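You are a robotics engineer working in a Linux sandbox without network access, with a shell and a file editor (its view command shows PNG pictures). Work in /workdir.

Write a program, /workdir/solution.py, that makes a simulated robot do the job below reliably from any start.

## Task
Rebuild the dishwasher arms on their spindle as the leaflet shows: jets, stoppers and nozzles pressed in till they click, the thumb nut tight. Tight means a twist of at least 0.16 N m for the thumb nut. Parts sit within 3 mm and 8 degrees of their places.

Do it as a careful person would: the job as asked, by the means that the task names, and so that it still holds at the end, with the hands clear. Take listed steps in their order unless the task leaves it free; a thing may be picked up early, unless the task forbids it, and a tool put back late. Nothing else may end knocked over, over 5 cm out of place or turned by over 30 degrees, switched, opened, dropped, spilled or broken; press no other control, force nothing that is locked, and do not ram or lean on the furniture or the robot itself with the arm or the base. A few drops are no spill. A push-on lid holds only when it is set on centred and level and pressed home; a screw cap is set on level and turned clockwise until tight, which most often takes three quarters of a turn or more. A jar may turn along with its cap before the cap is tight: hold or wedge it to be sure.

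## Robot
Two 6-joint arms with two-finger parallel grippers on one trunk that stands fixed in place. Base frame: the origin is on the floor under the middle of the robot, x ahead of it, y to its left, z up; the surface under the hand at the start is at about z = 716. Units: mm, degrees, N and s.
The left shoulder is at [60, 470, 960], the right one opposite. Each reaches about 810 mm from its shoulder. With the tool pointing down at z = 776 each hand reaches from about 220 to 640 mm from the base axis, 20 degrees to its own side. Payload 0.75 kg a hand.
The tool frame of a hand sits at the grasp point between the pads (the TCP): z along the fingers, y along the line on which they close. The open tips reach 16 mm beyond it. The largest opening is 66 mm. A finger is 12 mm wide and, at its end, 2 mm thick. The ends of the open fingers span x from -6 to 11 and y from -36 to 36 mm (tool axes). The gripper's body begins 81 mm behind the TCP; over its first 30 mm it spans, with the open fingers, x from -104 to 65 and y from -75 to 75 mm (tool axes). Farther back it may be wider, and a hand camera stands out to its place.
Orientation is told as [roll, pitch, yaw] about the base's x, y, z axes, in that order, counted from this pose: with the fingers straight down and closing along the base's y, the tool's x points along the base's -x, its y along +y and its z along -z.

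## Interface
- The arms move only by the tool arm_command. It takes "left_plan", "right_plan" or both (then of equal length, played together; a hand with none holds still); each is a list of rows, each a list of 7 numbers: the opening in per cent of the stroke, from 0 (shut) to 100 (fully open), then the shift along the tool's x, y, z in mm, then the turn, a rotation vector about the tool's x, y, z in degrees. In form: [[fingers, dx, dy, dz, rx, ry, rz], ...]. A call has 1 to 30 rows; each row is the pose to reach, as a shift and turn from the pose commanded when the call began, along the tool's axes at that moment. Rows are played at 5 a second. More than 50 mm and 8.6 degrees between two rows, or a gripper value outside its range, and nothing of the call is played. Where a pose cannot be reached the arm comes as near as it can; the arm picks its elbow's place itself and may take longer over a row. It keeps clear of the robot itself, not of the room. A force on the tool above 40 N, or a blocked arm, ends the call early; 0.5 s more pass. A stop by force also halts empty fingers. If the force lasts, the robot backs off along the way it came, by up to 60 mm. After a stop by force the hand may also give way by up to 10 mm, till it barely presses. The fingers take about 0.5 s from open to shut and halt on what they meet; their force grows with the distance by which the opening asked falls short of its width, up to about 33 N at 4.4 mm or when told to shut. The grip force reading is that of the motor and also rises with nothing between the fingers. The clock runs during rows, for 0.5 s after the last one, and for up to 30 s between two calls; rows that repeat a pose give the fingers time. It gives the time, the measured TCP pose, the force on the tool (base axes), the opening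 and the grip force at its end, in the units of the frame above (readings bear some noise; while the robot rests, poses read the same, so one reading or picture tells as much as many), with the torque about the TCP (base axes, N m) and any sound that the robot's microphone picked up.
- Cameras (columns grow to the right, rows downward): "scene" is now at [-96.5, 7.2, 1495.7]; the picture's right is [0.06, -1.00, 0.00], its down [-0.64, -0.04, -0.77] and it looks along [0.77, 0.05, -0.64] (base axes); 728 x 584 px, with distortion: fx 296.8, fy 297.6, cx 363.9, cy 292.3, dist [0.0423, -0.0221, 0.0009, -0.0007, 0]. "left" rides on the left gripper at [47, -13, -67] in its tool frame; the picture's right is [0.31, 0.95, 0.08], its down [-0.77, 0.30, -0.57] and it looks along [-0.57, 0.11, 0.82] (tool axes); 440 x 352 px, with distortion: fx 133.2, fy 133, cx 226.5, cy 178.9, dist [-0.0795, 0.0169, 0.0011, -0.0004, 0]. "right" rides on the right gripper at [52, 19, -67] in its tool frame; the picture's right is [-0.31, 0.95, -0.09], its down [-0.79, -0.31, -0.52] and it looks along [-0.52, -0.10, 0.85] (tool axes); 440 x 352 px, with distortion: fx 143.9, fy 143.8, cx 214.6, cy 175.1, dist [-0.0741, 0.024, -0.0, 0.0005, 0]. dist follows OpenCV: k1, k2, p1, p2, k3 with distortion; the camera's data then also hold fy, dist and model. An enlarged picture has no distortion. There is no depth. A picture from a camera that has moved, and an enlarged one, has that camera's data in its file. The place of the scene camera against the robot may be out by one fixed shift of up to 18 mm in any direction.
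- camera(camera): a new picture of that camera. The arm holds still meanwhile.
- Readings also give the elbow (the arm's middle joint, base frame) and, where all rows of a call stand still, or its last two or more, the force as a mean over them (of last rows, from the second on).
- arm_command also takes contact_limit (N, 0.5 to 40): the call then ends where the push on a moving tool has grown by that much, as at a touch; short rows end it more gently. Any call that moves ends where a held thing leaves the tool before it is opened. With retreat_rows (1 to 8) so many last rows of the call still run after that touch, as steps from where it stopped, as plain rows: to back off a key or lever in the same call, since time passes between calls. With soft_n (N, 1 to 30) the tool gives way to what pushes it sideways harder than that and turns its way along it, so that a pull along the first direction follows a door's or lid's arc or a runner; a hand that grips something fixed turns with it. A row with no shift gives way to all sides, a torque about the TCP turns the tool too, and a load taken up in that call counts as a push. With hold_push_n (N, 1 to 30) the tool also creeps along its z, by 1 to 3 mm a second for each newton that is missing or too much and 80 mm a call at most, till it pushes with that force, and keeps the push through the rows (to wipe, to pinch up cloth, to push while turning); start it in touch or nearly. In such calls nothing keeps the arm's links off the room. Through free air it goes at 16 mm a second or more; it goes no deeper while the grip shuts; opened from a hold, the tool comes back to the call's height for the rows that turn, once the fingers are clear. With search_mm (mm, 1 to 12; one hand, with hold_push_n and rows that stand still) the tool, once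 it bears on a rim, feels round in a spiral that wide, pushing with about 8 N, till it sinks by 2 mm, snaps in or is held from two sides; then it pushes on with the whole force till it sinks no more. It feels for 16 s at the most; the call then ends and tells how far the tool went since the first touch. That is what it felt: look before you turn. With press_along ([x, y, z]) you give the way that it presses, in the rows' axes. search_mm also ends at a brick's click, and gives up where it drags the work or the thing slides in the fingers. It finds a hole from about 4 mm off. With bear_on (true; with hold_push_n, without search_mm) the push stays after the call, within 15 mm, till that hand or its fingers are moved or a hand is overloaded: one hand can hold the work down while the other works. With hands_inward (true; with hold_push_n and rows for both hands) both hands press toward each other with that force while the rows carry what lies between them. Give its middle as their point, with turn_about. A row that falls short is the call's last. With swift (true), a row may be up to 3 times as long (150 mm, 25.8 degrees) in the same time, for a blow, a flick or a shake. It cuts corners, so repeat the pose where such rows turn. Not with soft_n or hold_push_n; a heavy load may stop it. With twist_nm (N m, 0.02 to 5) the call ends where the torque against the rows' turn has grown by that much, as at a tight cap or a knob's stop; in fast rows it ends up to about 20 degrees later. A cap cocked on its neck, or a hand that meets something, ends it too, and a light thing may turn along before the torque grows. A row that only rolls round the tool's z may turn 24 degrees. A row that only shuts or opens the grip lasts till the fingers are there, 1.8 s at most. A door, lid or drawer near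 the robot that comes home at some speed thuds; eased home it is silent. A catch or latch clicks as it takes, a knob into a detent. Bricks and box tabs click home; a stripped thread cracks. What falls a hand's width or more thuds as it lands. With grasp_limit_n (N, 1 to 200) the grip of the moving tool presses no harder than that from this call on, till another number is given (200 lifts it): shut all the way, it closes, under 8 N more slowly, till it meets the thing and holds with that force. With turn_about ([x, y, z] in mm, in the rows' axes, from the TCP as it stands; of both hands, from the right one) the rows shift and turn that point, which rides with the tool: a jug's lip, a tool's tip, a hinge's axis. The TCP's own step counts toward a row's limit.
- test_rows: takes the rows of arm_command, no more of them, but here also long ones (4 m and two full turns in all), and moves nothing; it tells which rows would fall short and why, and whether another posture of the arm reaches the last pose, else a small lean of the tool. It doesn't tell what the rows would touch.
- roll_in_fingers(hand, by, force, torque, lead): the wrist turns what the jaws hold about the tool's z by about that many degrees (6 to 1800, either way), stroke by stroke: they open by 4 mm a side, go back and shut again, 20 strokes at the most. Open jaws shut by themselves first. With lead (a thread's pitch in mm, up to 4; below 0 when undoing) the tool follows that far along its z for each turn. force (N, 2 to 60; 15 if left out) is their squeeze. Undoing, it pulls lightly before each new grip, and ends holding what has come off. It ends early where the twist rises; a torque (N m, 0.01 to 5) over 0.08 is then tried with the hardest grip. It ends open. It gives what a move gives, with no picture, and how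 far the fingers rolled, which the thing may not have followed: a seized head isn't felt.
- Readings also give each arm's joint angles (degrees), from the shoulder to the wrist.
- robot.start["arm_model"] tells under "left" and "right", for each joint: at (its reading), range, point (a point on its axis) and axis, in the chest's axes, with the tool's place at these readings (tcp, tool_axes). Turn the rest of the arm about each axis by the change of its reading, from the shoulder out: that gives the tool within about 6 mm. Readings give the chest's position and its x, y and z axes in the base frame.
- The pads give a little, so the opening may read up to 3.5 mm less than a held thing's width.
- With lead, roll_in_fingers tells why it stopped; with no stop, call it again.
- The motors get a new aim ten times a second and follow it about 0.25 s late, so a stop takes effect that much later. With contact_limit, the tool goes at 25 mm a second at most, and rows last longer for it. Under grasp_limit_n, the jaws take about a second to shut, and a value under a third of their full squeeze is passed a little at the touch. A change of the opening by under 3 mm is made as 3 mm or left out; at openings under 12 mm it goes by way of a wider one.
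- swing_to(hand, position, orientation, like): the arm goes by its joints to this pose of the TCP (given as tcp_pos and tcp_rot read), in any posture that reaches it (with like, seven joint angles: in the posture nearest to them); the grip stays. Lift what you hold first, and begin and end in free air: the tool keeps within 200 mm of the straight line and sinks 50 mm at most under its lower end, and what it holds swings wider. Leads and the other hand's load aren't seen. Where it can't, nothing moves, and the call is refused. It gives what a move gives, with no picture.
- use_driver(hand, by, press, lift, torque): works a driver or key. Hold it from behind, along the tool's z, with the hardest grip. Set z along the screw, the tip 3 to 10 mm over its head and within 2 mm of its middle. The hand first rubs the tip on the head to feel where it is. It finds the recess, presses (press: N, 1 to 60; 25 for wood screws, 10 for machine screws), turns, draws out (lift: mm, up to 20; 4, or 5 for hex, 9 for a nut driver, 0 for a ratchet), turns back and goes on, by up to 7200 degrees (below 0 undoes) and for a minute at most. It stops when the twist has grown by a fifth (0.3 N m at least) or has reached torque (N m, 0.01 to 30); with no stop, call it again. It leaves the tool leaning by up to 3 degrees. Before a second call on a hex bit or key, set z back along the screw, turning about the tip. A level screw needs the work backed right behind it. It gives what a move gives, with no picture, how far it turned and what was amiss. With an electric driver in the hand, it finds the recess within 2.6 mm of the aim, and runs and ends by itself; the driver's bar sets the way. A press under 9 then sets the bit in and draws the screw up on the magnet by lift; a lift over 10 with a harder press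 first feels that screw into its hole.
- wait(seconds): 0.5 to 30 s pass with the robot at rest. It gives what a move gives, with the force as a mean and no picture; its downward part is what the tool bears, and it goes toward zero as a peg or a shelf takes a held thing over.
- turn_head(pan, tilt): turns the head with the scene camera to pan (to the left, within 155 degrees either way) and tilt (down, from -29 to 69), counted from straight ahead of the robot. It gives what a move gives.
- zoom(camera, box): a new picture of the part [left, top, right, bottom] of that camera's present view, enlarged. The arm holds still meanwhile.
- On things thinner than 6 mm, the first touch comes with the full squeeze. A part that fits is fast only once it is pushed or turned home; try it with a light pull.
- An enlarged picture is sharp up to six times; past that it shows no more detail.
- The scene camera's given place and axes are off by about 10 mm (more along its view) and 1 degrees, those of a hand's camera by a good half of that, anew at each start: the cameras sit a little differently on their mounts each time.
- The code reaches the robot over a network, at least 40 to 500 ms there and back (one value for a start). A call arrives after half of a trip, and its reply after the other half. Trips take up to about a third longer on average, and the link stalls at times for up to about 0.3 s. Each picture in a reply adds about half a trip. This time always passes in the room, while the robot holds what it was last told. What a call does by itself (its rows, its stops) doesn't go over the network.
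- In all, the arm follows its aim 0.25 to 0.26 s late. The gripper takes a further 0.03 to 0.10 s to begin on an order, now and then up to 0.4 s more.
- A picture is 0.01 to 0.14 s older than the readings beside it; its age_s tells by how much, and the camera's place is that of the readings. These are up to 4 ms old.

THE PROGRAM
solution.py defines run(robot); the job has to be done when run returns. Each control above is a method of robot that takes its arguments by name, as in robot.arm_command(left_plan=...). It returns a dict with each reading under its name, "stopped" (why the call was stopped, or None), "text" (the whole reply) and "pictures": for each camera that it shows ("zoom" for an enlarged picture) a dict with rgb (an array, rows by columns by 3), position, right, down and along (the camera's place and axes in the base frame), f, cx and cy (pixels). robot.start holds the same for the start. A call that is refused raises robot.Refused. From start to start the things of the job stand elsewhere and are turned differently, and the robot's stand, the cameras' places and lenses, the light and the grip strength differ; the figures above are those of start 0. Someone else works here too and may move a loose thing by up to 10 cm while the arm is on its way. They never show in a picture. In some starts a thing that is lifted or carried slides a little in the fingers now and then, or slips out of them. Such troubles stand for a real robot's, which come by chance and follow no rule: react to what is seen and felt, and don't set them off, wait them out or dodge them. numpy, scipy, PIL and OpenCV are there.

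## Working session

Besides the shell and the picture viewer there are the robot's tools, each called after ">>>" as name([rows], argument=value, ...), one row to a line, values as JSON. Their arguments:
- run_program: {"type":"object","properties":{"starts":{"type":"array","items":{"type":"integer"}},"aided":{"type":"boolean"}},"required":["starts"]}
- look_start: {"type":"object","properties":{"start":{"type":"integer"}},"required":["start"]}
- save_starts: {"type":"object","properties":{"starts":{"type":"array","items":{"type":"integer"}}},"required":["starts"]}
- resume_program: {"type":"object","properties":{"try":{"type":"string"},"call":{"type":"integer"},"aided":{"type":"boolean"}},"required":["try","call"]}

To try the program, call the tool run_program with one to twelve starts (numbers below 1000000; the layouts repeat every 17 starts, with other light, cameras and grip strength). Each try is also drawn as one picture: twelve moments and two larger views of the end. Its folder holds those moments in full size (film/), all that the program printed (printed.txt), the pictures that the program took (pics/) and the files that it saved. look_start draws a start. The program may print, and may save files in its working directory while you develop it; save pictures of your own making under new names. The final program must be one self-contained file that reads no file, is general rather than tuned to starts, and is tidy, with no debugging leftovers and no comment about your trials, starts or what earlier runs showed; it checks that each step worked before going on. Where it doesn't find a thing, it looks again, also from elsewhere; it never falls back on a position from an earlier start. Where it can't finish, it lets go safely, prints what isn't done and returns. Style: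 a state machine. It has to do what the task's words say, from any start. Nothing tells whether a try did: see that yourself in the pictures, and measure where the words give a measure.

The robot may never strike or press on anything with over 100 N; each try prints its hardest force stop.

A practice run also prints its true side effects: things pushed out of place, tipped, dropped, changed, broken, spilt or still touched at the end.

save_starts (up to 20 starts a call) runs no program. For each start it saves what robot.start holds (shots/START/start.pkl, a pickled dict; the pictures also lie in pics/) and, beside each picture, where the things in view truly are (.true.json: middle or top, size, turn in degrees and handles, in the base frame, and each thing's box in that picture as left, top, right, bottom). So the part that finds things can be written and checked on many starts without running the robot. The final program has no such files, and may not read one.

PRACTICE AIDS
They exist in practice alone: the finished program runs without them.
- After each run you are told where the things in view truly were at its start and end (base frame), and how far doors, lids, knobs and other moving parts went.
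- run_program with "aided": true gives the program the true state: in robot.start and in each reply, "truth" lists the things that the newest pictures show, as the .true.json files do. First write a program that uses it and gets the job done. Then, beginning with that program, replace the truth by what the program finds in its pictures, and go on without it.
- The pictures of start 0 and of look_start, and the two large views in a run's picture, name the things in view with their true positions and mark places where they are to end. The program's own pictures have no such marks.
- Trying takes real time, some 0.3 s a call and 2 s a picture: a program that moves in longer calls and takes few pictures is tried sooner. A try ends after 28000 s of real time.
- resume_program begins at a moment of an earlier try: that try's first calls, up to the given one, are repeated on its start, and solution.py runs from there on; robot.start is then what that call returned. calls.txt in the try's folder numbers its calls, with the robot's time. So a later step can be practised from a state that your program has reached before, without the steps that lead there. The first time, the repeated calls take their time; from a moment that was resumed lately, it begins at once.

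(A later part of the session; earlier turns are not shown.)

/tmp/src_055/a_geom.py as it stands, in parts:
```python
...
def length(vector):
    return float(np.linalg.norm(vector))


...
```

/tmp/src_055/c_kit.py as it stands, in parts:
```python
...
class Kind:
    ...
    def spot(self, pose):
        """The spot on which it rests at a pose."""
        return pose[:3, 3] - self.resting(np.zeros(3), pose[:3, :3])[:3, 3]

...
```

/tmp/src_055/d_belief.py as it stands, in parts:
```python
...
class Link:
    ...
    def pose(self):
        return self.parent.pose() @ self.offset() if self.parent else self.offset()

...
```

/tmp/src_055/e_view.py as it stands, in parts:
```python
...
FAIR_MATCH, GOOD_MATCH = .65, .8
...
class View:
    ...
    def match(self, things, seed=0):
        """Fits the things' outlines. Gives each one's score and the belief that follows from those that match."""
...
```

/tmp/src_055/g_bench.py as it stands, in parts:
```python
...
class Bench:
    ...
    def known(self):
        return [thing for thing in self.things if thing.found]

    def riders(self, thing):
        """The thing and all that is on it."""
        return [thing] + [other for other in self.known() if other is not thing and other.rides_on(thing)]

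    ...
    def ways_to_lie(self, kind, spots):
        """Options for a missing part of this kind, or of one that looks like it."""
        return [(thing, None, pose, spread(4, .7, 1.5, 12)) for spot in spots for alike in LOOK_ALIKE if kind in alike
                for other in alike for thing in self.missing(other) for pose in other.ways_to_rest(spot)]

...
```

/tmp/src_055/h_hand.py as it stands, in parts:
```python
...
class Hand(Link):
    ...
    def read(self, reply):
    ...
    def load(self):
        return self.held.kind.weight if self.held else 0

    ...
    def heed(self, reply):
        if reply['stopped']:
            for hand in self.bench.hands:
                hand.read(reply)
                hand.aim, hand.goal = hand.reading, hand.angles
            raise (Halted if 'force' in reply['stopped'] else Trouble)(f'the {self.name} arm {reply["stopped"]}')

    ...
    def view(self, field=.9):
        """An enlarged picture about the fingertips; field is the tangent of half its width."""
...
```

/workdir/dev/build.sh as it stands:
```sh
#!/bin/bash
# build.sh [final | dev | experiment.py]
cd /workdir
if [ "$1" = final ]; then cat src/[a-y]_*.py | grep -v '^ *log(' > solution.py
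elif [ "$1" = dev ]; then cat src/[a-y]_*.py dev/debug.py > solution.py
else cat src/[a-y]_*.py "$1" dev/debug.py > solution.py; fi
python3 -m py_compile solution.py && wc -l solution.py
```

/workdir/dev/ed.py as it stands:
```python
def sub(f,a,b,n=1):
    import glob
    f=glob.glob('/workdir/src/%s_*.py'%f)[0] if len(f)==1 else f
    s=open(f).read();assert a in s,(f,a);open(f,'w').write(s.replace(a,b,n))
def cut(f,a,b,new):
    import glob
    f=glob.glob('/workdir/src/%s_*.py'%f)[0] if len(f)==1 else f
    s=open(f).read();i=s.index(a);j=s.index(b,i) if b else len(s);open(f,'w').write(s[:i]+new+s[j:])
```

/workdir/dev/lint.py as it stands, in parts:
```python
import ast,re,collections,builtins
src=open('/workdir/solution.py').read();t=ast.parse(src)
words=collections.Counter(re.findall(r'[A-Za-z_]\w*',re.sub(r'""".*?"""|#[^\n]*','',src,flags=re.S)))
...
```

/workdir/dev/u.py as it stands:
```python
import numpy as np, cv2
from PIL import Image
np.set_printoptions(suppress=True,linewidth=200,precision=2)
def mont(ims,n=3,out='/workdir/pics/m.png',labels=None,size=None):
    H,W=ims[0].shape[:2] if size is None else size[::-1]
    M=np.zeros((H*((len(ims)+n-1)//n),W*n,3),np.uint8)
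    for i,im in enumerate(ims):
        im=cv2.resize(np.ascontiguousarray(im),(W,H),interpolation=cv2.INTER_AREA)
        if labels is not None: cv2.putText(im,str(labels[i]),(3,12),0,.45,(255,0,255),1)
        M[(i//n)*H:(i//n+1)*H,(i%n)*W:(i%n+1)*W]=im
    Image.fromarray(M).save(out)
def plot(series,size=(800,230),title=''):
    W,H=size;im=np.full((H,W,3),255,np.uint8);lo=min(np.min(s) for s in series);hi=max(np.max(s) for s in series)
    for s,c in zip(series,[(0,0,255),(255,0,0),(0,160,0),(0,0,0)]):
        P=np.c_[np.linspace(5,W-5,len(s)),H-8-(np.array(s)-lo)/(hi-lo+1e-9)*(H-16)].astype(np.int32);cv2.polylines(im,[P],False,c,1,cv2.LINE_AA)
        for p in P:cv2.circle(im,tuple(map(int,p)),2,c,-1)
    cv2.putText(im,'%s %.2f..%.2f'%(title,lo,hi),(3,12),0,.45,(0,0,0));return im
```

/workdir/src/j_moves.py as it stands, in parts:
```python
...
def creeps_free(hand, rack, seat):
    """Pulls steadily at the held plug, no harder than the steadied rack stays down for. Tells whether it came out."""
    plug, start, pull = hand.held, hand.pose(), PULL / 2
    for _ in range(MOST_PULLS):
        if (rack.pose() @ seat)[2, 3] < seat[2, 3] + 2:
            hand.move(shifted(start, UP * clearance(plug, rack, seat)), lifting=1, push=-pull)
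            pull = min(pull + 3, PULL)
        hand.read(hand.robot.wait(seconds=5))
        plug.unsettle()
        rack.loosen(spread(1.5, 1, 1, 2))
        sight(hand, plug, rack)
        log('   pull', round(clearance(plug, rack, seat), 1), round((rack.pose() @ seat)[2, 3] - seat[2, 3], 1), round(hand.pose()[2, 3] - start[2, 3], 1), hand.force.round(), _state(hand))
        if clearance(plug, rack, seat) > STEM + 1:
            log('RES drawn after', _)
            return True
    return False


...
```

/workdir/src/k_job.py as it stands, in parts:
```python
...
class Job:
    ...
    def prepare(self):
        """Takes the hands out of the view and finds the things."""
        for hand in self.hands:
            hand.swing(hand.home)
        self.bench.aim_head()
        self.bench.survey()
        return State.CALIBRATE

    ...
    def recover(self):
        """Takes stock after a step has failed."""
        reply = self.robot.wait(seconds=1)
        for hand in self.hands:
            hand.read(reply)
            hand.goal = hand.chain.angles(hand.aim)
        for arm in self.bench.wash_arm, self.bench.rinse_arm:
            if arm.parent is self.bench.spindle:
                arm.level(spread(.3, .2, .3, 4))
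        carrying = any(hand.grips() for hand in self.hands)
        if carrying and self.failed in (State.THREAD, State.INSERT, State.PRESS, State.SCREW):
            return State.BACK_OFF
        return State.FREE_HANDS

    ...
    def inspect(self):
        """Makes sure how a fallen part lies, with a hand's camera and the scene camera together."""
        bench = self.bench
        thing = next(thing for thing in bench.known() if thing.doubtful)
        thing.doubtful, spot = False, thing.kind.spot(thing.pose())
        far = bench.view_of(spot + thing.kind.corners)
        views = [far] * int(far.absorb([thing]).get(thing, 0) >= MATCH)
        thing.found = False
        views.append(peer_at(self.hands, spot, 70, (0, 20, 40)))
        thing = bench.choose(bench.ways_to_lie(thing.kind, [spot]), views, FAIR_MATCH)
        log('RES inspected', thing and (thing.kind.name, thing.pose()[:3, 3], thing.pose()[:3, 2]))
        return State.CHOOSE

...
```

```bash
cd /workdir && cat src/h_hand.py; sed -n '606,614p' runs/055_start52/calls.txt | cut -c1-300
```

```text
# ---------------------------------------------------------------- arms and hands

JOINT_AXES = np.array([UP, LEFT, LEFT, AHEAD, LEFT, AHEAD])
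TOOL_AXES = turn(LEFT * np.pi / 2)
LINK_WEIGHTS = np.array([0, 8, 7, 0, 1, 7.5])                   # N
USUAL_POSTURE = np.array([0, -25, 50, 0, 65, 0]) * DEG
USUAL_TORQUES = np.array([0, 8, 3, 0, 0, 0])                    # N m
JOINT_DOUBTS = np.array([[2, 2.5, 2.5, 3.5, 3, 3],              # degrees
                         [0, .2, .3, .7, .7, 0],                # degrees per N m
                         [1.5, 1.5, 1.5, 1.5, 1.5, 1.5]])       # degrees per radian
HAND_PLAY = spread(.7, .7, .3, .3)
STROKE = 66
PINCH = np.array([2.5, 0, 11])                                  # where the fingers hold a thing
TIP = np.array([6.5, 0, 16])                                    # where shut, leaning fingers push
EYE = np.array([50, 0, -67])                                    # about where the hand's camera is
LEAST_BEND, EASY_BEND = 22 * DEG, 48 * DEG                      # of the elbow
FOLDING = np.array([[0, -.5, -.05, 0, .55, 0],                  # the turns that bend the elbow: the shoulder's part,
                    [0, -.5, 1, 0, -.5, 0]])                    # and the whole
SAG = np.array([2, 0, 3.5])                                     # how far inward and under its aim a sinking arm rests
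GIVE = np.array([.2, .2, .16, .5, .5, 0]) * DEG / 1000          # of each joint, per N mm
MOST_TRIM = np.array([10, 10, 18, 2, 2, 2]) * MM_AND_DEGREES
PARKED = np.array([260, 0, 70])                                 # from the shoulder


class Chain:
    """An ideal arm with waist, shoulder, elbow, forearm roll, wrist bend and spin; at zero angles it points ahead."""

    def __init__(self, model, chest):
        joints = np.array([model['point'][1], model['point'][3], model['point'][5], model['tcp']]) + chest
        self.shoulder = joints[0]
        self.upper, self.fore, self.hand = np.linalg.norm(np.diff(joints, axis=0), axis=1)

    def forward(self, angles):
        """The tool's pose, the places of the joints and of the tool, and the joints' axes."""
        places, axes, rotation = [self.shoulder], [], np.eye(3)
        for angle, axis, link in zip(angles, JOINT_AXES, (0, self.upper, self.fore, 0, 0, self.hand)):
            rotation = rotation @ turn(axis * angle)
            axes.append(rotation @ axis)
            places.append(places[-1] + rotation[:, 0] * link)
        return frame(places[-1], rotation @ TOOL_AXES), np.array(places), np.array(axes)

    def pose(self, angles):
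        return self.forward(angles)[0]

    def to_wrist(self, pose):
        return pose[:3, 3] - pose[:3, 2] * self.hand - self.shoulder

    def angles(self, pose, least_bend=0.0):
        wrist = self.to_wrist(pose)
        cosine = (wrist @ wrist - self.upper ** 2 - self.fore ** 2) / (2 * self.upper * self.fore)
        elbow = np.arccos(np.clip(cosine, -1, np.cos(least_bend)))
        crook = np.arctan2(self.fore * np.sin(elbow), self.upper + self.fore * np.cos(elbow))
        waist, shoulder = heading(wrist), -np.arcsin(unit(wrist)[2]) - crook
        rest = (turn(UP * waist) @ turn(LEFT * (shoulder + elbow))).T @ pose[:3, :3] @ TOOL_AXES.T
        down = np.copysign(1, -rest[2, 0])
        roll, spin = np.arctan2(down * rest[1, 0], -down * rest[2, 0]), np.arctan2(down * rest[0, 1], down * rest[0, 2])
        return np.array([waist, shoulder, elbow, roll, down * np.arccos(np.clip(rest[0, 0], -1, 1)), spin])

    def error_terms(self, angles):
        """What each joint's error grows with: nothing, the weight that it bears, and its angle."""
        _, places, axes = self.forward(angles)
        middles = (places[:-1] + places[1:]) / 2
        torques = [-LINK_WEIGHTS[j:] @ np.cross(axes[j], middles[j:] - places[j])[:, 2] / 1000 for j in range(6)]
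        return np.array([np.ones(6), torques - USUAL_TORQUES, angles - USUAL_POSTURE])


class Hand(Link):
    """A gripper. Its pose is the true one on the bench: that of the readings, put right by what its camera has seen."""

    def __init__(self, bench, name):
        belief, start = bench.belief, bench.robot.start
        super().__init__(belief, Link(belief, bench.base), frame(), HAND_PLAY)
        self.bench, self.robot, self.name = bench, bench.robot, name
        self.chain = Chain(start['arm_model'][name], start['chest position'])
        self.side = np.sign(self.chain.shoulder[1])
        self.home = self.chain.angles(frame(self.chain.shoulder + PARKED, FINGERS_DOWN))
        self.errors = belief.add(JOINT_DOUBTS.ravel())
        self.fingers = {side: Thing(belief, kind, self) for side, kind in FINGERS.items()}
        bench.hands.append(self)
        bench.fingers += self.fingers.values()
        self.angles, self.opening, self.heard = USUAL_POSTURE, STROKE, ''
        self.read(start)
        self.aim, self.goal, self.trim = self.reading, self.angles, np.zeros(6)
        self.held = self.anchor = None
        self.lens = start['pictures'][name]
        self.camera = Link(belief, self, inverse(self.reading) @ camera_pose(self.lens))
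        self.doubt()

    def doubt(self):
        """Forgets what has been learnt of the arm's errors."""
        for span, deviations in ((self.parent.span, spread(2, 2, .3, .1)), (self.errors, JOINT_DOUBTS.ravel()),
                                 (self.camera.span, spread(4, 5, .6, .6))):
            self.belief.loosen(span, deviations, keep=0)

    def read(self, reply):
        axes = Rotation.from_euler('xyz', reply[self.name + '_tcp_rot'], degrees=True).as_matrix() @ FINGERS_DOWN
        self.note_pose(frame(reply[self.name + '_tcp_pos'], axes))
        self.width, self.joints = reply[self.name + '_gripper_width'], reply[self.name + '_joint angles']
        self.force = np.array(reply[self.name + '_wrist_force'])
        self.twist = reply[self.name + '_ft_torque'] @ -axes[:, 2]
        self.heard += reply.get('heard') or ''
        for side, finger in self.fingers.items():
            finger.local, finger.found = frame(LEFT * side * self.width / 2), True
        return reply

    def note_pose(self, reading):
        angles = self.chain.angles(reading)
        keep = np.exp(-length(angles - self.angles) / (30 * DEG))
        self.belief.loosen(self.span, HAND_PLAY * np.sqrt(1 - keep ** 2), keep)
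        self.reading, self.angles, self.terms = reading, angles, self.chain.error_terms(angles)

    def joint_errors(self, terms):
        return (self.belief.mean[self.errors].reshape(terms.shape) * terms).sum(0) * DEG

    def offset(self):
        return nudged(self.chain.forward(self.angles + self.joint_errors(self.terms))[0], self.step())

    def motion(self):
        motion, base = super().motion(), self.parent.pose()
        _, places, axes = self.chain.forward(self.angles + self.joint_errors(self.terms))
        joints = twists(apply(base, places[:-1]), axes @ base[:3, :3].T)
        motion[:, self.errors] = np.hstack([joints * term for term in self.terms])
        return motion

    def angles_for(self, target):
        """The angles that would be read with the tool truly at the target."""
        angles = true = self.chain.angles(nudged(inverse(self.parent.pose()) @ target, -self.step()), LEAST_BEND)
        for _ in range(2):
            angles = true - self.joint_errors(self.chain.error_terms(angles))
        return angles

    def grips(self):
        return bool(self.held) and not self.opening and self.width > 3

    def load(self):
        return self.held.kind.weight if self.held else 0

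    def drag(self, angles):
        """How far the joints of a rising arm trail their aims: the more, the more weight the shoulder bears."""
        torque = (self.chain.error_terms(angles)[1] + USUAL_TORQUES)[1] + .55 * self.load()
        return np.array([0, .6 + .28 * torque, .65 + 1.5 * max(1 - angles[2] / EASY_BEND, 0), 0, -.4, 0]) * DEG

    def line(self, first, last):
        """Postures from one to another along a straight line, with the tool turning as the joints would turn it."""
        start, end = (self.chain.pose(angles)[:3, 3] for angles in (first, last))
        count = int(max(length(end - start) / 38, length(last - first) / (20 * DEG))) + 1
        steps = zip(np.linspace(start, end, count + 1)[1:], np.linspace(first, last, count + 1)[1:])
        return [self.chain.angles(frame(point, self.chain.pose(angles)[:3, :3])) for point, angles in steps]

    def play(self, poses, **options):
        for first in range(0, len(poses), 20):
            part = poses[first:first + 20]
            rows = [np.r_[100 * self.opening / STROKE, step[:3, 3], turn_vector(step[:3, :3]) / DEG].tolist()
                    for step in inverse(self.aim) @ part]
            reply = self.read(self.robot.arm_command(**{self.name + '_plan': rows}, **options))
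            self.aim = part[-1]
            self.heed(reply)
        return reply

    def heed(self, reply):
        if reply['stopped']:
            for hand in self.bench.hands:
                hand.read(reply)
                hand.aim, hand.goal = hand.reading, hand.angles
            raise (Halted if 'force' in reply['stopped'] else Trouble)(f'the {self.name} arm {reply["stopped"]}')

    def follow(self, postures, stride, **options):
        poses = []
        for first, last in zip([self.chain.angles(self.aim), *postures], postures):
            step = gap(self.chain.pose(last), self.chain.pose(first))
            count = int(max(length(step[:3]) / stride, length(step[3:]) / (7 * DEG))) + 1
            poses += map(self.chain.pose, np.linspace(first, last, count + 1)[1:])
        return self.play(poses, **options)

    def move(self, target, stride=10, lifting=0.0, push=0.0, **options):
        """Goes straight to a pose, allowing for this share of a rising arm's drag and for a downward push (N)."""
        first, self.goal = self.goal, self.angles_for(target)
        _, places, axes = self.chain.forward(self.goal)
        load = GIVE * np.cross(axes, places[-1] - places[:-1])[:, 2] * push
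        return self.follow(self.line(first, self.goal) - lifting * self.drag(self.goal) - load, stride, **options)

    def glide(self, target):
        """A short move that keeps to its height, whichever way the shoulder turns."""
        self.move(target, lifting=1 if self.angles_for(target)[1] < self.angles[1] else .15)

    def cross(self, over_here, over_there, target):
        """Goes up, across and down. Near full reach, shoulder and elbow move in turn, lest friction stop the arm."""
        def bent(angles, bend, part=1):
            return angles + max(bend - angles[2], 0) * FOLDING[part]

        def rising(*postures):
            return [angles - self.drag(angles) for angles in postures]

        down = self.angles_for(target)
        up = bent(self.angles_for(over_here), min(self.angles[2] - 2 * DEG, EASY_BEND))
        across = bent(self.angles_for(over_there), min(down[2] - 2 * DEG, EASY_BEND))
        if up[2] < EASY_BEND - DEG:
            self.follow(rising(self.angles, bent(up, EASY_BEND, 0)), 12)
            postures = [self.angles, self.angles, bent(up, EASY_BEND), bent(up, EASY_BEND)]
        else:
            postures = rising(*self.line(self.goal, up))
        postures += rising(*self.line(bent(up, EASY_BEND), bent(across, EASY_BEND)))
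        if across[2] < EASY_BEND - DEG:
            self.follow(postures + rising(bent(across, EASY_BEND, 0)), 30)
            postures = [self.angles, self.angles, across]
        self.goal = down
        self.follow(postures + self.line(across, down), 40)

    def flip(self, over_here, over_there, target):
        """Goes up, across and down, where the wrist is bent upward at one end of the way."""
        self.move(over_here, 25, lifting=1)
        across = self.angles_for(over_there)
        self.swing(across - self.drag(across))
        self.move(target, 25)

    def reset_trim(self):
        self.trim = np.r_[turn(UP * self.angles[0]) @ SAG + UP * self.load(), 0, 0, 0]

    def lower(self, target, point, gain, by_wrist=True, push=0.0, **options):
        """One stage of a descent. Gives how far a point of the tool misses its mark, and allows for that from now on.

        Small sideways misses are best made up for by the wrist, which has the least friction.
        """
        self.move(nudged(target, self.trim), push=push, **options)
        miss = apply(self.pose(), point) - apply(target, point)
        shift = -np.dot(gain, miss)
        swivel = by_wrist * np.cross(target[:3, 2], shift * (1, 1, 0)) / self.chain.hand
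        self.trim = np.clip(self.trim + np.r_[shift, swivel], -MOST_TRIM, MOST_TRIM)
        return miss

    def open_to(self, opening, **options):
        self.opening = min(opening, STROKE)
        return self.play([self.aim] * 2, **options)

    def shut(self, hard=True):
        """Closes gently till the fingers meet something, then squeezes."""
        self.open_to(0, grasp_limit_n=6)
        if hard:
            self.open_to(0, grasp_limit_n=200)

    def swing(self, angles):
        """Goes to a posture by the joints; after that the aim is known exactly."""
        pose = self.chain.pose(angles)
        rotation = Rotation.from_matrix(pose[:3, :3] @ FINGERS_DOWN).as_euler('xyz', degrees=True)
        joints = self.joints + np.insert((angles - self.angles) / DEG * np.where(JOINT_AXES[:, 1], 1, -self.side), 2, 0)
        reply = self.read(self.robot.swing_to(hand=self.name, position=pose[:3, 3].tolist(),
                                              orientation=rotation.tolist(), like=joints.tolist()))
        self.aim, self.goal = pose, angles
        self.heed(reply)

    def view(self, field=.9):
        """An enlarged picture about the fingertips; field is the tangent of half its width."""
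        size = np.array(self.lens['rgb'].shape[1::-1])
        seen = apply(inverse(self.camera.offset()), PINCH + UP * 15)
        half = size / 2 * min(2 * field * self.lens['f'] / size[0], .9)
        middle = seen[:2] / seen[2] * self.lens['f'] + (self.lens['cx'], self.lens['cy'])
        picture = enlarged(self.robot, self.name, size, middle, half)
        self.note_pose(camera_pose(picture) @ inverse(self.camera.local))
        return View(picture, self.camera, self.bench.things + self.bench.fingers)

    def other(self):
        return next(hand for hand in self.bench.hands if hand is not self)

    def shoulder(self):
        return apply(self.parent.pose(), self.chain.shoulder)

    def spare_reach(self, pose):
        return self.chain.upper + self.chain.fore - length(self.chain.to_wrist(inverse(self.parent.pose()) @ pose))

    def outward(self, point):
        return heading(point - self.shoulder())


def pinching(point, bearing, lean=0.0):
    """The tool's pose when it pinches at a point, with the fingers leaning toward a bearing and closing across it."""
    return frame(point, turn(UP * bearing) @ turn(-LEFT * lean) @ FINGERS_DOWN) @ frame(-PINCH)


606 726.2 s arm_command
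607 727.6 s arm_command
608 727.8 s zoom
609 731.3 s arm_command
610 732.2 s swing_to
611 734.0 s arm_command
612 735.1 s arm_command
613 737.1 s arm_command
614 739.0 s arm_command
```

```bash
cd /workdir && cat runs/*/log.txt 2>/dev/null | grep -o 'stopped.*' | sed 's/[0-9.]\+/N/g' | cut -c1-260 | sort | uniq -c | sort -rn | head -20
```

```text
     96 stopped in row N (right hand): the force on the tool passed its limit at N N (the readings are from after the stop); the commanded pose is now the measured one
     82 stopped in row N (right hand): the force on the tool passed its limit at N N (the readings are from after the stop); the commanded pose is now the measured one 
     25 stopped in row N (right hand): the force on the tool changed by as much as was asked; the commanded pose now lies on the row's line, as far along as the tool got 
     18 stopped in row N (right hand): the held thing left the tool; the commanded pose is now the measured one
     15 stopped in row N (right hand): the held thing left the tool; the commanded pose is now the measured one 
     13 stopped in row N (right hand): the force on the tool passed its limit at N N (the readings are from after the stop); the commanded pose is now the measured one {'stops so far': 'N, the hardest at N N'}
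     10 stopped in row N (right hand): the force on the tool passed its limit at N N (the readings are from after the stop); the commanded pose is now the measured one {'the right tool went since the first touch': [N, N, -N], 'stops so far': 'N, the hardest at N N'}
      5 stopped in row N (right hand): the force on the tool changed by as much as was asked; the commanded pose now lies on the row's line, as far along as the tool got {'stops so far': 'N, the hardest at N N'}
      5 stopped in row N (right hand): it sank and bears again, or is held from two sides; the commanded pose is now the measured one {'the right tool went since the first touch': [-N, -N, -N], 'stops so far': 'N, the hardest at N N'}
      4 stopped: stopped in row N (right hand): the force on the tool passed its limit at N N (the readings are from after the stop); the commanded pose is now the measured one
      4 stopped') or '',extra or '')
      4 stopped in row N (right hand): it sank and bears again, or is held from two sides; the commanded pose is now the measured one {'the right tool went since the first touch': [N, N, -N], 'heard': 'snap'}
      3 stopped in row N (right hand): it sank and bears again, or is held from two sides; the commanded pose is now the measured one {'the right tool went since the first touch': [N, N, -N]}
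      3 stopped in row N (right hand): it sank and bears again, or is held from two sides; the commanded pose is now the measured one {'the right tool went since the first touch': [-N, -N, -N]}
      3 stopped in row N (left hand): the force on the tool changed by as much as was asked; the commanded pose now lies on the row's line, as far along as the tool got {'stops so far': 'N, the hardest at N N'}
      2 stopped: {reply["stopped"]}')
      2 stopped'] else Trouble)(f'the {selfNname} arm {reply["stopped"]}')
      2 stopped"]}')
      2 stopped in row N (right hand): the force on the tool passed its limit at N N (the readings are from after the stop); the commanded pose is now the measured one {'the right tool went since the first touch': [N, N, N], 'stops so far': 'N, the hardest at N N'}
      2 stopped in row N (right hand): it sank and bears again, or is held from two sides; the commanded pose is now the measured one {'the right tool went since the first touch': [N, N, -N], 'stops so far': 'N, the hardest at N N'}
```

```bash
cd /workdir && cat src/g_bench.py; grep -n "def resting" -A14 src/b_solids.py; grep -n "def spot" -A5 src/b_solids.py
```

```text
# ---------------------------------------------------------------- where things are

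BENCH_HEIGHT = 720
DARK_SEAM = .3      # of the light on either side
TILES = list(itertools.product((350, 650), (-470, -110, 250)))
TILE_CORNERS = np.array([(x, y, 0) for x in (-160, 160) for y in (-190, 190)])


class Trouble(Exception):
    """A step didn't work out."""


class Halted(Trouble):
    """An arm stopped on force, which its own friction can bring about."""


class Lost(Trouble):
    """A thing doesn't show where it is believed to be."""


class Bench:
    """Keeps track of the things on the bench."""

    def __init__(self, robot):
        self.robot, self.belief = robot, Belief()
        self.base = Link(self.belief, None, frame(-UP * BENCH_HEIGHT), spread(25, 10, .2, 1.5))
        self.camera = Link(self.belief, self.base, frame(), spread(14, 14, 1.2, 1.2))
        self.things, self.hands, self.fingers = [], [], []
        self.spindle, self.wash_arm, self.rinse_arm = map(self.add, (SPINDLE, WASH_ARM, RINSE_ARM))
        self.large = [self.spindle, self.add(RACK), self.add(RACK), self.wash_arm, self.rinse_arm]
        self.small = [self.add(kind) for kind in [WASHER, BUSH, NUT, NUT] + [JET] * 6 + [STOPPER] * 2 + [NOZZLE] * 4]
        self.scene = None
        self.clutter = np.zeros(CHART.shape[:2])        # the heights of all that is not known
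        self.foreign = np.zeros(CHART.shape[:2], bool)  # where there is what surely doesn't belong to the job
        self.cap = np.zeros(CHART.shape[:2], bool)      # where the brass cap is

    def add(self, kind):
        self.things.append(Thing(self.belief, kind))
        return self.things[-1]

    def known(self):
        return [thing for thing in self.things if thing.found]

    def riders(self, thing):
        """The thing and all that is on it."""
        return [thing] + [other for other in self.known() if other is not thing and other.rides_on(thing)]

    def all_of(self, kind):
        return [thing for thing in self.known() if thing.kind is kind]

    def deck(self):
        return apply(self.base.pose(), DECK)

    def aim_head(self, pan=-12, tilt=52):
        self.robot.turn_head(pan=pan, tilt=tilt)
        self.scene = self.robot.camera(camera='scene')['pictures']['scene']
        self.camera.local = camera_pose(self.scene)
        self.camera.loosen(spread(2, 2, .2, .2))

    def view_of(self, points):
        """An enlarged picture from the scene camera that takes in the points."""
        seen = apply(inverse(self.camera.pose()), points)
        pixels = seen[:, :2] / seen[:, 2:] * self.scene['f'] + (self.scene['cx'], self.scene['cy'])
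        size = np.array(self.scene['rgb'].shape[1::-1])
        half = size / 2 * np.clip((np.ptp(pixels, axis=0) / size).max(), 1 / 6, .9)
        picture = enlarged(self.robot, 'scene', size, (pixels.min(0) + pixels.max(0)) / 2, half)
        return View(picture, self.camera, self.things + self.fingers)

    def survey(self, seats=()):
        """Checks the known things with the scene camera, and looks for the others, also in these seats."""
        views = [self.view_of(TILE_CORNERS + (x, y, 0)) for x, y in TILES]
        self.verify(views)
        if self.spindle.found:
            self.check_arms(seats)
        self.find(views, seats)
        self.clutter = Chart(views, self.deck(), 0).clutter(self.known())
        if self.known() == self.things:
            self.foreign = self.clutter > 0

    def find(self, views, seats):
        for thing in self.large:
            if not thing.found:
                self.find_large(thing, views)
        self.find_small(views, seats)
        self.sort_brass()
        self.find_fallen(views)

    def check_arms(self, seats=()):
        """Sees how the arms are turned on the spindle, and whether one that was lost is in its seat."""
        view = self.view_of(self.spindle.pose()[:3, 3] + UP * 70 + ring(200, 50)[0] * 200)
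        for arm in self.wash_arm, self.rinse_arm:
            places = [seat.place for seat in seats if seat.kind is arm.kind and not arm.found]
            if arm.parent:
                arm.unsettle(5)
                places = [arm.local[:3, 3]] * int(view.absorb(self.riders(self.spindle)).get(arm, 0) < MATCH)
            self.choose([(arm, self.spindle, flat(*place, yaw * DEG), spread(.5, 1, .5, 3))
                         for place in places for yaw in range(0, 360, 6)], [view], MATCH)

    def verify(self, views):
        """Forgets the loose things that no longer show at their places."""
        loose = [thing for thing in self.known() if not thing.rides_on(self.spindle)]
        for thing in loose:
            if not thing.parent:
                thing.loosen(spread(2, 0, 0, 1.5))
        scores = [view.absorb(self.known()) for view in views]
        for thing in loose:
            thing.found = max(seen.get(thing, 0) for seen in scores) >= MATCH and (thing.parent or thing).found

    def choose(self, options, views, least):
        """Puts a thing at the best of the options (thing, parent, pose, deviations), if that one matches."""
        def ranked(thing):
            return sorted(views, key=lambda view: -view.project(thing.pose()[:3, 3])[1])

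        def score(thing, *place):
            before = thing.parent, thing.local, self.belief.mean.copy(), self.belief.cov.copy()
            thing.put(*place)
            best_views = {view.camera: view for view in ranked(thing)[::-1]}
            shares = [share for view in best_views.values() for share in view.match(self.riders(thing))[0].values()]
            thing.parent, thing.local, self.belief.mean, self.belief.cov = before
            return np.mean(shares or 0)

        scores = [score(*option) for option in options]
        if max(scores, default=0) < least:
            return None
        thing, *place = options[np.argmax(scores)]
        thing.put(*place)
        thing.found = True
        for view in ranked(thing):
            view.absorb(self.riders(thing))
        return thing

    def sort_brass(self):
        """Tells the thumb nut from a cap like it: the nut stands on a narrower foot, which casts a dark seam."""
        def seam(thing):
            middle = thing.pose()[:3, 3]
            view = self.view_of(middle + NUT.corners)
            toward = heading(self.camera.pose()[:3, 3] - middle)
            rim = [middle + turn(UP * (toward + angle))[:, 0] * NUT.width / 2 for angle in np.linspace(-.8, .8, 25)]
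            pixels = view.project(rim + np.linspace(8, -6, 40)[:, None, None] * UP)[0]
            red = cv2.blur(cv2.remap(view.light[..., 0], pixels.astype(np.float32), None, cv2.INTER_LINEAR), (5, 2))
            log('RES seam', middle[:2].round(), round(np.median(red.min(0) / np.minimum(red[:6].mean(0), red[-6:].mean(0))), 2))
            return np.median(red.min(0) / np.minimum(red[:6].mean(0), red[-6:].mean(0)))

        if sum(thing.kind is NUT for thing in self.things) > 1:
            seams = {thing: seam(thing) for thing in self.all_of(NUT) if not thing.parent}
            if len(seams) > 1 or max(seams.values(), default=0) > DARK_SEAM:
                cap = max(seams, key=seams.get)
                self.cap = widened(patch(apply(cap.pose(), NUT.corners)), 20) > 0
                self.things.remove(cap)
                self.small.remove(cap)

    def find_large(self, thing, views):
        chart = Chart(views, self.deck())
        poses = chart.likely_poses(thing.kind, chart.shadow(other for other in self.large[1:] if other.found))
        self.choose([(thing, None, pose, spread(15, 0, 0, 2)) for pose in poses], views, MATCH)
        if not thing.found and thing.kind in ARMS:      # it may rest on something
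            self.choose([(thing, None, pose, spread(15, 8, 4, 3)) for pose in poses], views, MATCH)

    def missing(self, kind):
        return [thing for thing in self.small if thing.kind is kind and not thing.found][:1]

    def blobs(self, chart, kind, least=70):
        known = chart.shadow(thing for thing in self.small if thing.found)
        return chart.blobs(kind.paint, (widened(known, 4) > 0) | self.foreign | self.cap, least)

    def find_small(self, views, seats):
        """Looks for small parts that stand in a seat or, as the loose ones do at first, on the bench."""
        chart = Chart(views, self.deck())
        in_racks = [Seat(kind, rack, place) for kind in PLUGS for rack in self.all_of(RACK) for place in RACK_SEATS]
        for kind, holder, place in [*in_racks, *seats]:
            top, play = apply(holder.pose(), place) + UP * kind.height, spread(.7, .2 if holder.kind is RACK else 4, 1)
            for thing in self.missing(kind):
                if any(length(top - chart.along_sight(blob, top[2])) < 14 for blob in self.blobs(chart, kind)):
                    self.choose([(thing, holder, frame(place), play)], views, MATCH)
        for kind in WASHER, BUSH, NUT, NUT:
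            self.choose([(thing, None, flat(*chart.along_sight(blob, kind.height / 2)[:2]), spread(5))
                         for thing in self.missing(kind) for blob in self.blobs(chart, kind)], views, GOOD_MATCH)

    def spots_under(self, chart, blob, height):
        """Where a part may rest that shows as this blob and has its middle so high: on the bench or a flat thing."""
        slabs = [(thing.pose(), thing.kind.solids[0].high) for thing in self.large if thing.found]
        for level in {0, *(pose[2, 3] + corner[2] for pose, corner in slabs)}:
            spot = chart.along_sight(blob, level + height) - UP * height
            if level == max([pose[2, 3] + corner[2] for pose, corner in slabs if pose[2, 3] < level + 20
                             and (np.abs(apply(inverse(pose), spot)) < corner)[:2].all()], default=0):
                yield spot

    def ways_to_lie(self, kind, spots):
        """Options for a missing part of this kind, or of one that looks like it."""
        return [(thing, None, pose, spread(4, .7, 1.5, 12)) for spot in spots for alike in LOOK_ALIKE if kind in alike
                for other in alike for thing in self.missing(other) for pose in other.ways_to_rest(spot)]

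    def find_fallen(self, views):
        """Looks for small parts in any way that they may lie. One view leaves that in doubt."""
        chart = Chart(views, self.deck())
        for kind in [thing.kind for thing in self.small if not thing.found]:
            spots = [spot for blob in self.blobs(chart, kind, .45 * kind.width ** 2)
                     for spot in self.spots_under(chart, blob, 10)]
            thing = self.choose(self.ways_to_lie(kind, spots), views, FAIR_MATCH)
            if thing:
                thing.doubtful = True
                log('RES fallen', thing.kind.name, thing.pose()[:3, 3], thing.pose()[:3, 2])
```

```bash
cd /workdir && python3 - <<'E'
import pickle,glob
from collections import Counter
c=Counter()
for f in sorted(glob.glob('runs/05*/rec.pkl')):
    try: st,rec=pickle.load(open(f,'rb'))
    except Exception as e: continue
    for i,r in enumerate(rec):
        if isinstance(r[2],dict) and r[2].get('stopped'):
            c[r[0]]+=1
            if r[0]!='arm_command': print(f,i+1,r[0],r[2]['stopped'][:120])
print(c)
E
```

```text
runs/055_start52/rec.pkl 541 wait stopped (left hand): the force on the tool passed its limit at 40 N (the readings are from after the stop); the commande
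Counter({'arm_command': 82, 'wait': 1})
```

```bash
cd /workdir && cat src/c_kit.py | sed -n 1,81p | cut -c1-170; grep -n "def resting" -B12 -A22 src/*.py | cut -d- -f3- | cut -c1-150
```

```text
# ---------------------------------------------------------------- the kit and the gripper (mm)

class Kind:
    """A sort of thing, with its origin in the middle of its foot.

    It is gripped between the heights grip, where it is width across, and comes to rest at one of the tilts.
    """

    def __init__(self, name, solids, width=0.0, grip=(0, 0), tilts=(0,), weight=0.0):
        self.name, self.solids, self.paint = name, solids, solids[0].paint
        self.width, self.grip, self.tilts, self.weight = width, grip, tilts, weight
        self.bodies = [solid for solid in solids if solid.corners is not None]
        self.corners = np.vstack([solid.corners for solid in self.bodies])
        self.height = self.corners[:, 2].max()

    def across(self, hold):
        """Its size between the fingers of a tool that has this pose on it."""
        if self in ARMS and abs(hold[0, 3]) > self.width:
            return 2 * self.solids[0].high[1]
        return self.height if abs(hold[2, 1]) > .7 else self.width

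    def resting(self, spot, axes):
        """The pose with these axes in which it rests on a spot."""
        return frame(spot - np.r_[axes[:2, 2] * self.height / 2, (self.corners @ axes[2]).min()], axes)

    def spot(self, pose):
        """The spot on which it rests at a pose."""
        return pose[:3, 3] - self.resting(np.zeros(3), pose[:3, :3])[:3, 3]

    def ways_to_rest(self, spot):
        in_a_hole = [frame(spot - UP * STEM)] * int(self in PLUGS and spot[2] > STEM)
        return in_a_hole + [self.resting(spot, turn(UP * yaw * DEG) @ turn(LEFT * tilt * DEG))
                            for tilt in self.tilts for yaw in range(0, 360, 30 if tilt % 180 else 360)]


STEM = 10


def plug_kind(name, paint, width, stem_width, *bore):
    head, stem = Step(paint, width, STEM, 22, (0, 1.5)), Step(paint, stem_width, 0, STEM, (1, 0))
    head.mate, stem.mate = stem, head
    return Kind(name, [head, stem, *bore], width, (STEM + 3, 22), (0, 90, 180) if bore else (0, 68, 90, 180))


def mirrored(*places):
    return [side * place for place in places for side in (-1, 1)]


JET_HOLES, STOPPER_HOLES, NOZZLE_HOLES = mirrored(55, 95, 135), mirrored(174), mirrored(75, 140)
RACK_SEATS = [(x, y, 16 - STEM) for x in (-45, 0, 45) for y in mirrored(22)]

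SPINDLE = Kind('spindle', [Slab(NAVY, 109.5, 69.5, .3, 7.7), Disc(BRIGHT, 39.2, 7.6, 35), Post(BRIGHT, 13, 35, 105),
                           Disc(BRIGHT, 5.8, 35, 112.6)]
               + [Disc(BRIGHT, 8.9, 7.6, 12.4, x, y) for x in mirrored(43) for y in mirrored(24)])
WASH_ARM = Kind('wash arm', [Block(BRIGHT, 379.7, 33.7, 0, 20), Disc(BRIGHT, 47.1, 0, 25.8), Hole(BRIGHT, 13.5, 25.8)]
                + [Hole(BRIGHT, 11.85, 20, x) for x in JET_HOLES] + [Hole(BRIGHT, 17.5, 20, x) for x in STOPPER_HOLES],
                48, (0, 26), weight=4.5)
RINSE_ARM = Kind('rinse arm', [Block(BRIGHT, 309.7, 19.7, 0, 16), Disc(BRIGHT, 35.4, 0, 19.9), Hole(BRIGHT, 13.4, 19.9)]
                 + [Hole(BRIGHT, 9.15, 16, x) for x in NOZZLE_HOLES], 36, (0, 20), weight=2)
RACK = Kind('rack', [Block(BRIGHT, 126, 80, 0, 16)], 28, (9, 16), weight=1.5)    # gripped between the stoppers' holes
JET = plug_kind('jet', BLUE, 18, 10, Hole(BRIGHT, 7, 22))
STOPPER = plug_kind('stopper', BLACK, 23, 16)
NOZZLE = plug_kind('nozzle', RED, 15, 8, Hole(BRIGHT, 4.2, 22))
WASHER = Kind('thrust washer', [Drum(YELLOW, 34, 0, 6, (.6, .6)), Hole(YELLOW, 13.3, 6)], 34, (0, 6), (0, 25, 60, 90))
BUSH = Kind('spacer bush', [Drum(BLACK, 24, 0, 16, (.5, .5)), Hole(BRIGHT, 13.3, 16)], 24, (2, 16), (0, 90))
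NUT = Kind('thumb nut', [Drum(BRASS, 31.1, .6, 15.3, (.3, 1))], 31, (4, 16), (0, 90))
ARMS, PLUGS = (WASH_ARM, RINSE_ARM), (JET, STOPPER, NOZZLE)
LOOK_ALIKE = (JET,), (NOZZLE,), (STOPPER, BUSH), (WASHER, NUT)

Seat = namedtuple('Seat', 'kind holder place')

BLADE = [(16.5, (-3, 8), (-.3, 2.3)), (-30, (-19, 17), (4, 22.5)), (-56, (-28, 15), (6.5, 30))]
KNUCKLE = [(-27, (0, 17), (4, 20)), (-35, (0, 22), (4.5, 21)), (-45, (0, 23), (5.5, 24)), (-58, (-20, 20), (7, 30))]
CARRIAGE = [(-50, (-26, 27), (6, 30)), (-76, (-21, 21), (7, 30))]
RAIL = [(-76, (-21, 21), (-77, 77)), (-98, (-38, 32), (-77, 77)), (-112, (-38, 32), (-77, 77))]
HAND_CAMERA = [(-67, (42, 62), (-30, 30)), (-82, (20, 70), (-30, 30)), (-96, (20, 62), (-30, 30))]
BRACKET = [(-93, (-104, -92), (-25, 25)), (-118, (-114, -40), (-25, 25)), (-140, (-80, -40), (-25, 25))]
DECK = np.array([(x, y, 845) for x in (0, 185) for y in mirrored(700)])    # the robot's own top, in the base frame
FINGERS = {side: Kind('finger', [Blade(BLADE, side), Hull(KNUCKLE, side)]) for side in (-1, 1)}


        self.name, self.solids, self.paint = name, solids, solids[0].paint
        self.width, self.grip, self.tilts, self.weight = width, grip, tilts, weight
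        self.bodies = [solid for solid in solids if solid.corners is not None]
        self.corners = np.vstack([solid.corners for solid in self.bodies])
        self.height = self.corners[:, 2].max()

    def across(self, hold):
        """Its size between the fingers of a tool that has this pose on it."""
        if self in ARMS and abs(hold[0, 3]) > self.width:
            return 2 * self.solids[0].high[1]
        return self.height if abs(hold[2, 1]) > .7 else self.width

src/c_kit.py:22:    def resting(self, spot, axes):
        """The pose with these axes in which it rests on a spot."""
        return frame(spot - np.r_[axes[:2, 2] * self.height / 2, (self.corners @ axes[2]).min()], axes)

    def spot(self, pose):
        """The spot on which it rests at a pose."""
        return pose[:3, 3] - self.resting(np.zeros(3), pose[:3, :3])[:3, 3]

    def ways_to_rest(self, spot):
        in_a_hole = [frame(spot - UP * STEM)] * int(self in PLUGS and spot[2] > STEM)
        return in_a_hole + [self.resting(spot, turn(UP * yaw * DEG) @ turn(LEFT * tilt * DEG))
                            for tilt in self.tilts for yaw in range(0, 360, 30 if tilt % 180 else 360)]


STEM = 10


def plug_kind(name, paint, width, stem_width, *bore):
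    head, stem = Step(paint, width, STEM, 22, (0, 1.5)), Step(paint, stem_width, 0, STEM, (1, 0))
    head.mate, stem.mate = stem, head
    return Kind(name, [head, stem, *bore], width, (STEM + 3, 22), (0, 90, 180) if bore else (0, 68, 90, 180))
```

```bash
cd /workdir && grep 'STATE\|PLAN\|TROUBLE\|RES' runs/055_start52/log.txt | grep -v 'STATE choose' | awk '{gsub(/ real [0-9]*/,""); print}' | awk -F'[][]' '$2>=900 && $2<=1010' | cut -c1-130; cd dev && timeout 550 python3 rp.py 055_start52 1004 2>&1 | tail -3
```

```text
[921] STATE press 1046.8
[928] RES pressed 16 0.6 snap
[932] PLAN stopper (174, 0, 10) 0.2 ('right', 0)
[932] STATE fetch 1057.5
[951] STATE insert 1080.2
[979] STATE press 1101.7
[986] RES pressed 16 -1.5 snap
[990] PLAN stopper (-174, 0, 10) inf None
[990] TROUBLE there is no way to grip the stopper
[990] STATE recover 1111.5
[991] STATE free_hands 1117.5
[993] STATE search 1121.2
[1000] RES fallen stopper [330.98 -68.67   6.09] [ 0.   -0.01  1.  ]
[1000] STATE inspect 1121.2
[1004] RES inspected ('stopper', array([330.99, -45.98,  13.15]), array([ 0.07, -0.91,  0.4 ]))
[1004] PLAN stopper (0, 0) inf None
[1004] TROUBLE there is no way to grip the stopper
[1004] STATE recover 1134.4
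[1005] STATE free_hands 1138.0
[1007] STATE search 1142.4
```

View /workdir/pics/m.png

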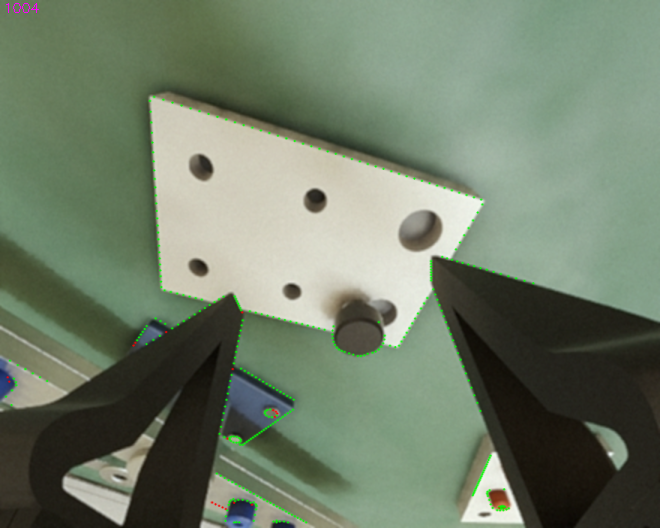

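```bash
cd /workdir && grep -n "MATCH =\|MATCH,.*=\|doubtful" src/*.py | cut -c1-170; cd dev && python3 - <<'E'
from ed import *
sub('h','''    def follow(self, postures, stride, **options):''','''    def wait(self, seconds):
        with suppress(Halted):
            self.heed(self.read(self.robot.wait(seconds=seconds)))

    def follow(self, postures, stride, **options):''')
sub('j','''        hand.read(hand.robot.wait(seconds=5))
''','''        hand.wait(5)
''')
sub('k','''        reply = self.robot.wait(seconds=1)
        for hand in self.hands:
            hand.read(reply)
''','''        for hand in self.hands:
            hand.wait(.5)
''')
E
cat stray.py | head -60
```

```text
src/d_belief.py:94:        self.kind, self.found, self.doubtful = kind, False, False
src/e_view.py:3:MATCH = .55         # the share of an outline that must lie on edges
src/e_view.py:4:FAIR_MATCH, GOOD_MATCH = .65, .8
src/g_bench.py:201:                thing.doubtful = True
src/k_job.py:114:        if any(thing.doubtful for thing in self.bench.known()):
src/k_job.py:497:        thing = next(thing for thing in bench.known() if thing.doubtful)
src/k_job.py:498:        thing.doubtful, spot = False, thing.kind.spot(thing.pose())
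# stray.py RUN...: when small parts first show tilted while not in a hand
import pickle,sys,re,numpy as np
for run in sys.argv[1:]:
    st,rec=pickle.load(open('/workdir/runs/%s/rec.pkl'%run,'rb'));seen=[]
    S=[(int(m[1]),m[2]) for m in re.finditer(r'\[(\d+)\] STATE (\w+)',open('/workdir/runs/%s/log.txt'%run).read())]
    for i,(n,k,r) in enumerate(rec):
        if isinstance(r,str):continue
        for t in r.get('truth',[]):
            if t['tilt']>25 and not any(a==t['name'] and np.linalg.norm(np.subtract(c,t['centre']))<15 for a,c in seen):
                seen.append((t['name'],t['centre']));print(run,i+1,[s for j,s in S if j<=i][-1],t['name'],t['centre'],t['tilt'])
```

```bash
cd /workdir/dev && python3 - <<'E'
from ed import *
sub('d','''        self.kind, self.found, self.doubtful = kind, False, False''','''        self.kind, self.found = kind, False
        self.doubts = []        # the spots on which it may rest, while that isn't sure''')
sub('g','''                thing.doubtful = True
''','''                thing.doubts = [spot for spot in spots if length(spot - thing.pose()[:3, 3]) < 40]
''')
sub('k','''any(thing.doubtful for thing in self.bench.known())''','''any(thing.doubts for thing in self.bench.known())''')
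sub('k','''        thing = next(thing for thing in bench.known() if thing.doubtful)
        thing.doubtful, spot = False, thing.kind.spot(thing.pose())
''','''        thing = next(thing for thing in bench.known() if thing.doubts)
        spot, others, thing.doubts = thing.kind.spot(thing.pose()), thing.doubts, []
''')
sub('k','''bench.ways_to_lie(thing.kind, [spot])''','''bench.ways_to_lie(thing.kind, [spot, *others])''')
sub('g','''            shares = [share for view in best_views.values() for share in view.match(self.riders(thing))[0].values()]
            thing.parent, thing.local, self.belief.mean, self.belief.cov = before
            return np.mean(shares or 0)
''','''            shares = [share for view in best_views.values()
                      for share in view.match(self.riders(thing))[0].values() or [HIDDEN]]
            thing.parent, thing.local, self.belief.mean, self.belief.cov = before
            return np.mean(shares)
''')
sub('e','''FAIR_MATCH, GOOD_MATCH = .65, .8''','''HIDDEN, FAIR_MATCH, GOOD_MATCH = .45, .65, .8''')
E
cat rp.py | head -50; cat snap.py
```

```text
# rp.py RUN calls...: replays from the last snapshot and draws those pictures with the belief
import os;os.environ['OPENBLAS_NUM_THREADS']='1'
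import sys,pickle
from u import *
import lib
d='/workdir/runs/'+sys.argv[1];start,rec,files=lib.recpics(d);want=[min(i for i in files if i>=int(a)) for a in sys.argv[2:]]
snap=pickle.load(open(d+'/snap.pkl','rb'));n0=max(n for n in snap if n<min(want))
class End(BaseException):pass
class Mock:
    class Refused(Exception):pass
    i=n0
    def __getattr__(s,n):
        def f(**kw):
            if s.i>=len(rec) or s.i>=max(want):raise End()
            m,k,r=rec[s.i];s.i+=1
            if m!=n:print('diverged at',s.i,m,n);raise End()
            if isinstance(r,str):raise s.Refused(r)
            if n=='zoom':r['pictures']['zoom']['rgb']=np.array(Image.open(files[s.i]).convert('RGB'))
            if n=='camera':r['pictures']['scene']['rgb']=np.zeros((584,728,3),np.uint8)
            return r
        return f
m=Mock();m.start=start;ims={}
def hook(view,sc):
    if m.i in want:ims[m.i]=lib.drawv(view)
G={'_HOOK':hook};exec(compile(open(os.environ.get('SOL',d+'/solution.py')).read(),'solution.py','exec'),G)
G['_Spy'](m);G['_REC']+=rec[:n0];job=G['_load'](snap[n0])
try:G.get('_jobrun',G['Job'].run)(job)
except End:pass
open('/tmp/replay.txt','w').write('\n'.join(G['_LOG'])+'\n')
os.system('rm -f /workdir/pics/m.png')
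if ims:n=len(ims);mont(list(ims.values()),min(n,3),labels=list(ims),size=(660,528) if n<3 else (440,352))
import os;os.environ['OPENBLAS_NUM_THREADS']='1'
import pickle,glob,sys
import numpy as np
def load(run,n,sol=None):
    d='/workdir/runs/'+run;G={'_HOOK':lambda *a:0}
    src=open(sol).read() if sol else ''.join(open(f).read() for f in sorted(glob.glob('/workdir/src/[a-y]_*.py')))+open('/workdir/dev/debug.py').read()
    exec(compile(src,'solution.py','exec'),G);st,rec=pickle.load(open(d+'/rec.pkl','rb'))
    G['_Spy'](type('R',(),dict(start=st,Refused=KeyError)));S=pickle.load(open(d+'/snap.pkl','rb'))
    return G,G['_load'](S[max(k for k in S if k<=n)]),rec
```

```bash
cd /workdir && dev/build.sh dev && python3 - <<'E'
s=open('/workdir/solution.py').read()
s=s.replace("""        for hand in self.hands:
            hand.wait(.5)
""","""        reply = self.robot.wait(seconds=1)
        for hand in self.hands:
            hand.read(reply)
""")+"\nThing.doubts=[]\n"
open('/tmp/t.py','w').write(s)
E
cd dev && SOL=/tmp/t.py timeout 550 python3 rp.py 055_start52 1004 1010 2>&1 | tail -3; grep 'RES\|PLAN' /tmp/replay.txt | tail -5
```

```text
2406 solution.py
diverged at 1001 zoom arm_command
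[1000] PLAN stopper (-174, 0, 10) 4.2 ('left', 20)
```

```bash
cd /workdir && P='TROUBLE\|REFUSED\|fallen\|inspected\|rack back\|STATE poke\|PLAN draw' W=75 L=700 dev/ov $(ls runs | grep ^055 | grep -v 52); for r in runs/055*; do grep 'RES twirl' $r/log.txt | tail -1 | cut -c1-60; done
```

```text
055_start37: 926 rack back [-4.9 -1 0 0 -0 0.5]|

055_start40: 841 T fingers missed the jet|949 fallen jet [246.65 -24.46 8.17] [0.84 0.54 0.02]|956 inspected ('jet' array([247.24 -26.29 9.07]) array([0.79 0.62 -0.01]))|1189 rack back [-4.1 1.7 0 0 0 0.8]|1392 T right  held thing left the tool|1404 fallen nozzle [470.96 -547.17 7.06] [-0.92 -0.38 0.02]|1408 inspected ('nozzle' array([470.95 -546.96 7.19]) array([-0.92 -0.4  0.|

055_start43: 1025 rack back [-2.4 1 0 0 0 -0.2]|

055_start44: 1103 rack back [-38.1 -1.3 -0 0 0 0.8]|1124 rack back [-27.4 -1.3 -0 -0 0 0.4]|

055_start45: 939 rack back [-1.1 -2 -0 0 -0 0.8]|

055_start46: 1079 rack back [-4.8 2 0 -0 0 -0.2]|1542 T thumb nut lost|

055_start47: 699 T right  held thing left the tool|711 fallen jet [279.09 44.76 8.46] [0.15 -0.99 0.01]|715 inspected ('jet' array([278.84 44.48 9.58]) array([0.15 -0.99 -0 ]))|1115 rack back [3.3 2.7 -0 -0 -0 0 ]|1222 PLAN draw 14.8 [-45 -77.94]|

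055_start48: 1070 rack back [-5.4 2.2 0 0 0 -0.8]|1263 T rinse arm is stuck on the spindle|1266 TROUBLE a place is out of reach|

055_start49: 967 rack back [-3.8 -22 -0 0 -0 -0.3]|

[1725] RES twirl 0.37 0.07 [0.05 0.15 0.16 0.45 0.42] 104 sn
[2187] RES twirl 0.32 0.08 [0.02 0.09 0.28 0.39 0.4 ] 89 sna
[1783] RES twirl 0.28 0.07 [0.03 0.07 0.08 0.29 0.42] 64 sna
[1862] RES twirl 0.31 0.06 [0.03 0.2  0.22 0.34 0.4 ] 93 sna
[1721] RES twirl 0.29 0.08 [0.2  0.23 0.29 0.32 0.44] 79 sna
[1855] RES twirl 0.28 0.08 [0.18 0.22 0.28 0.37 0.34] 79 sna
[1987] RES twirl 0.31 0.07 [0.24 0.1  0.24 0.36 0.39] 99 sna
[1957] RES twirl 0.31 0.08 [0.22 0.25 0.31 0.3  0.48] 79 sna
[1992] RES twirl 0.26 0.05 [0.02 0.02 0.03 0.26 0.38] 64 sna
```

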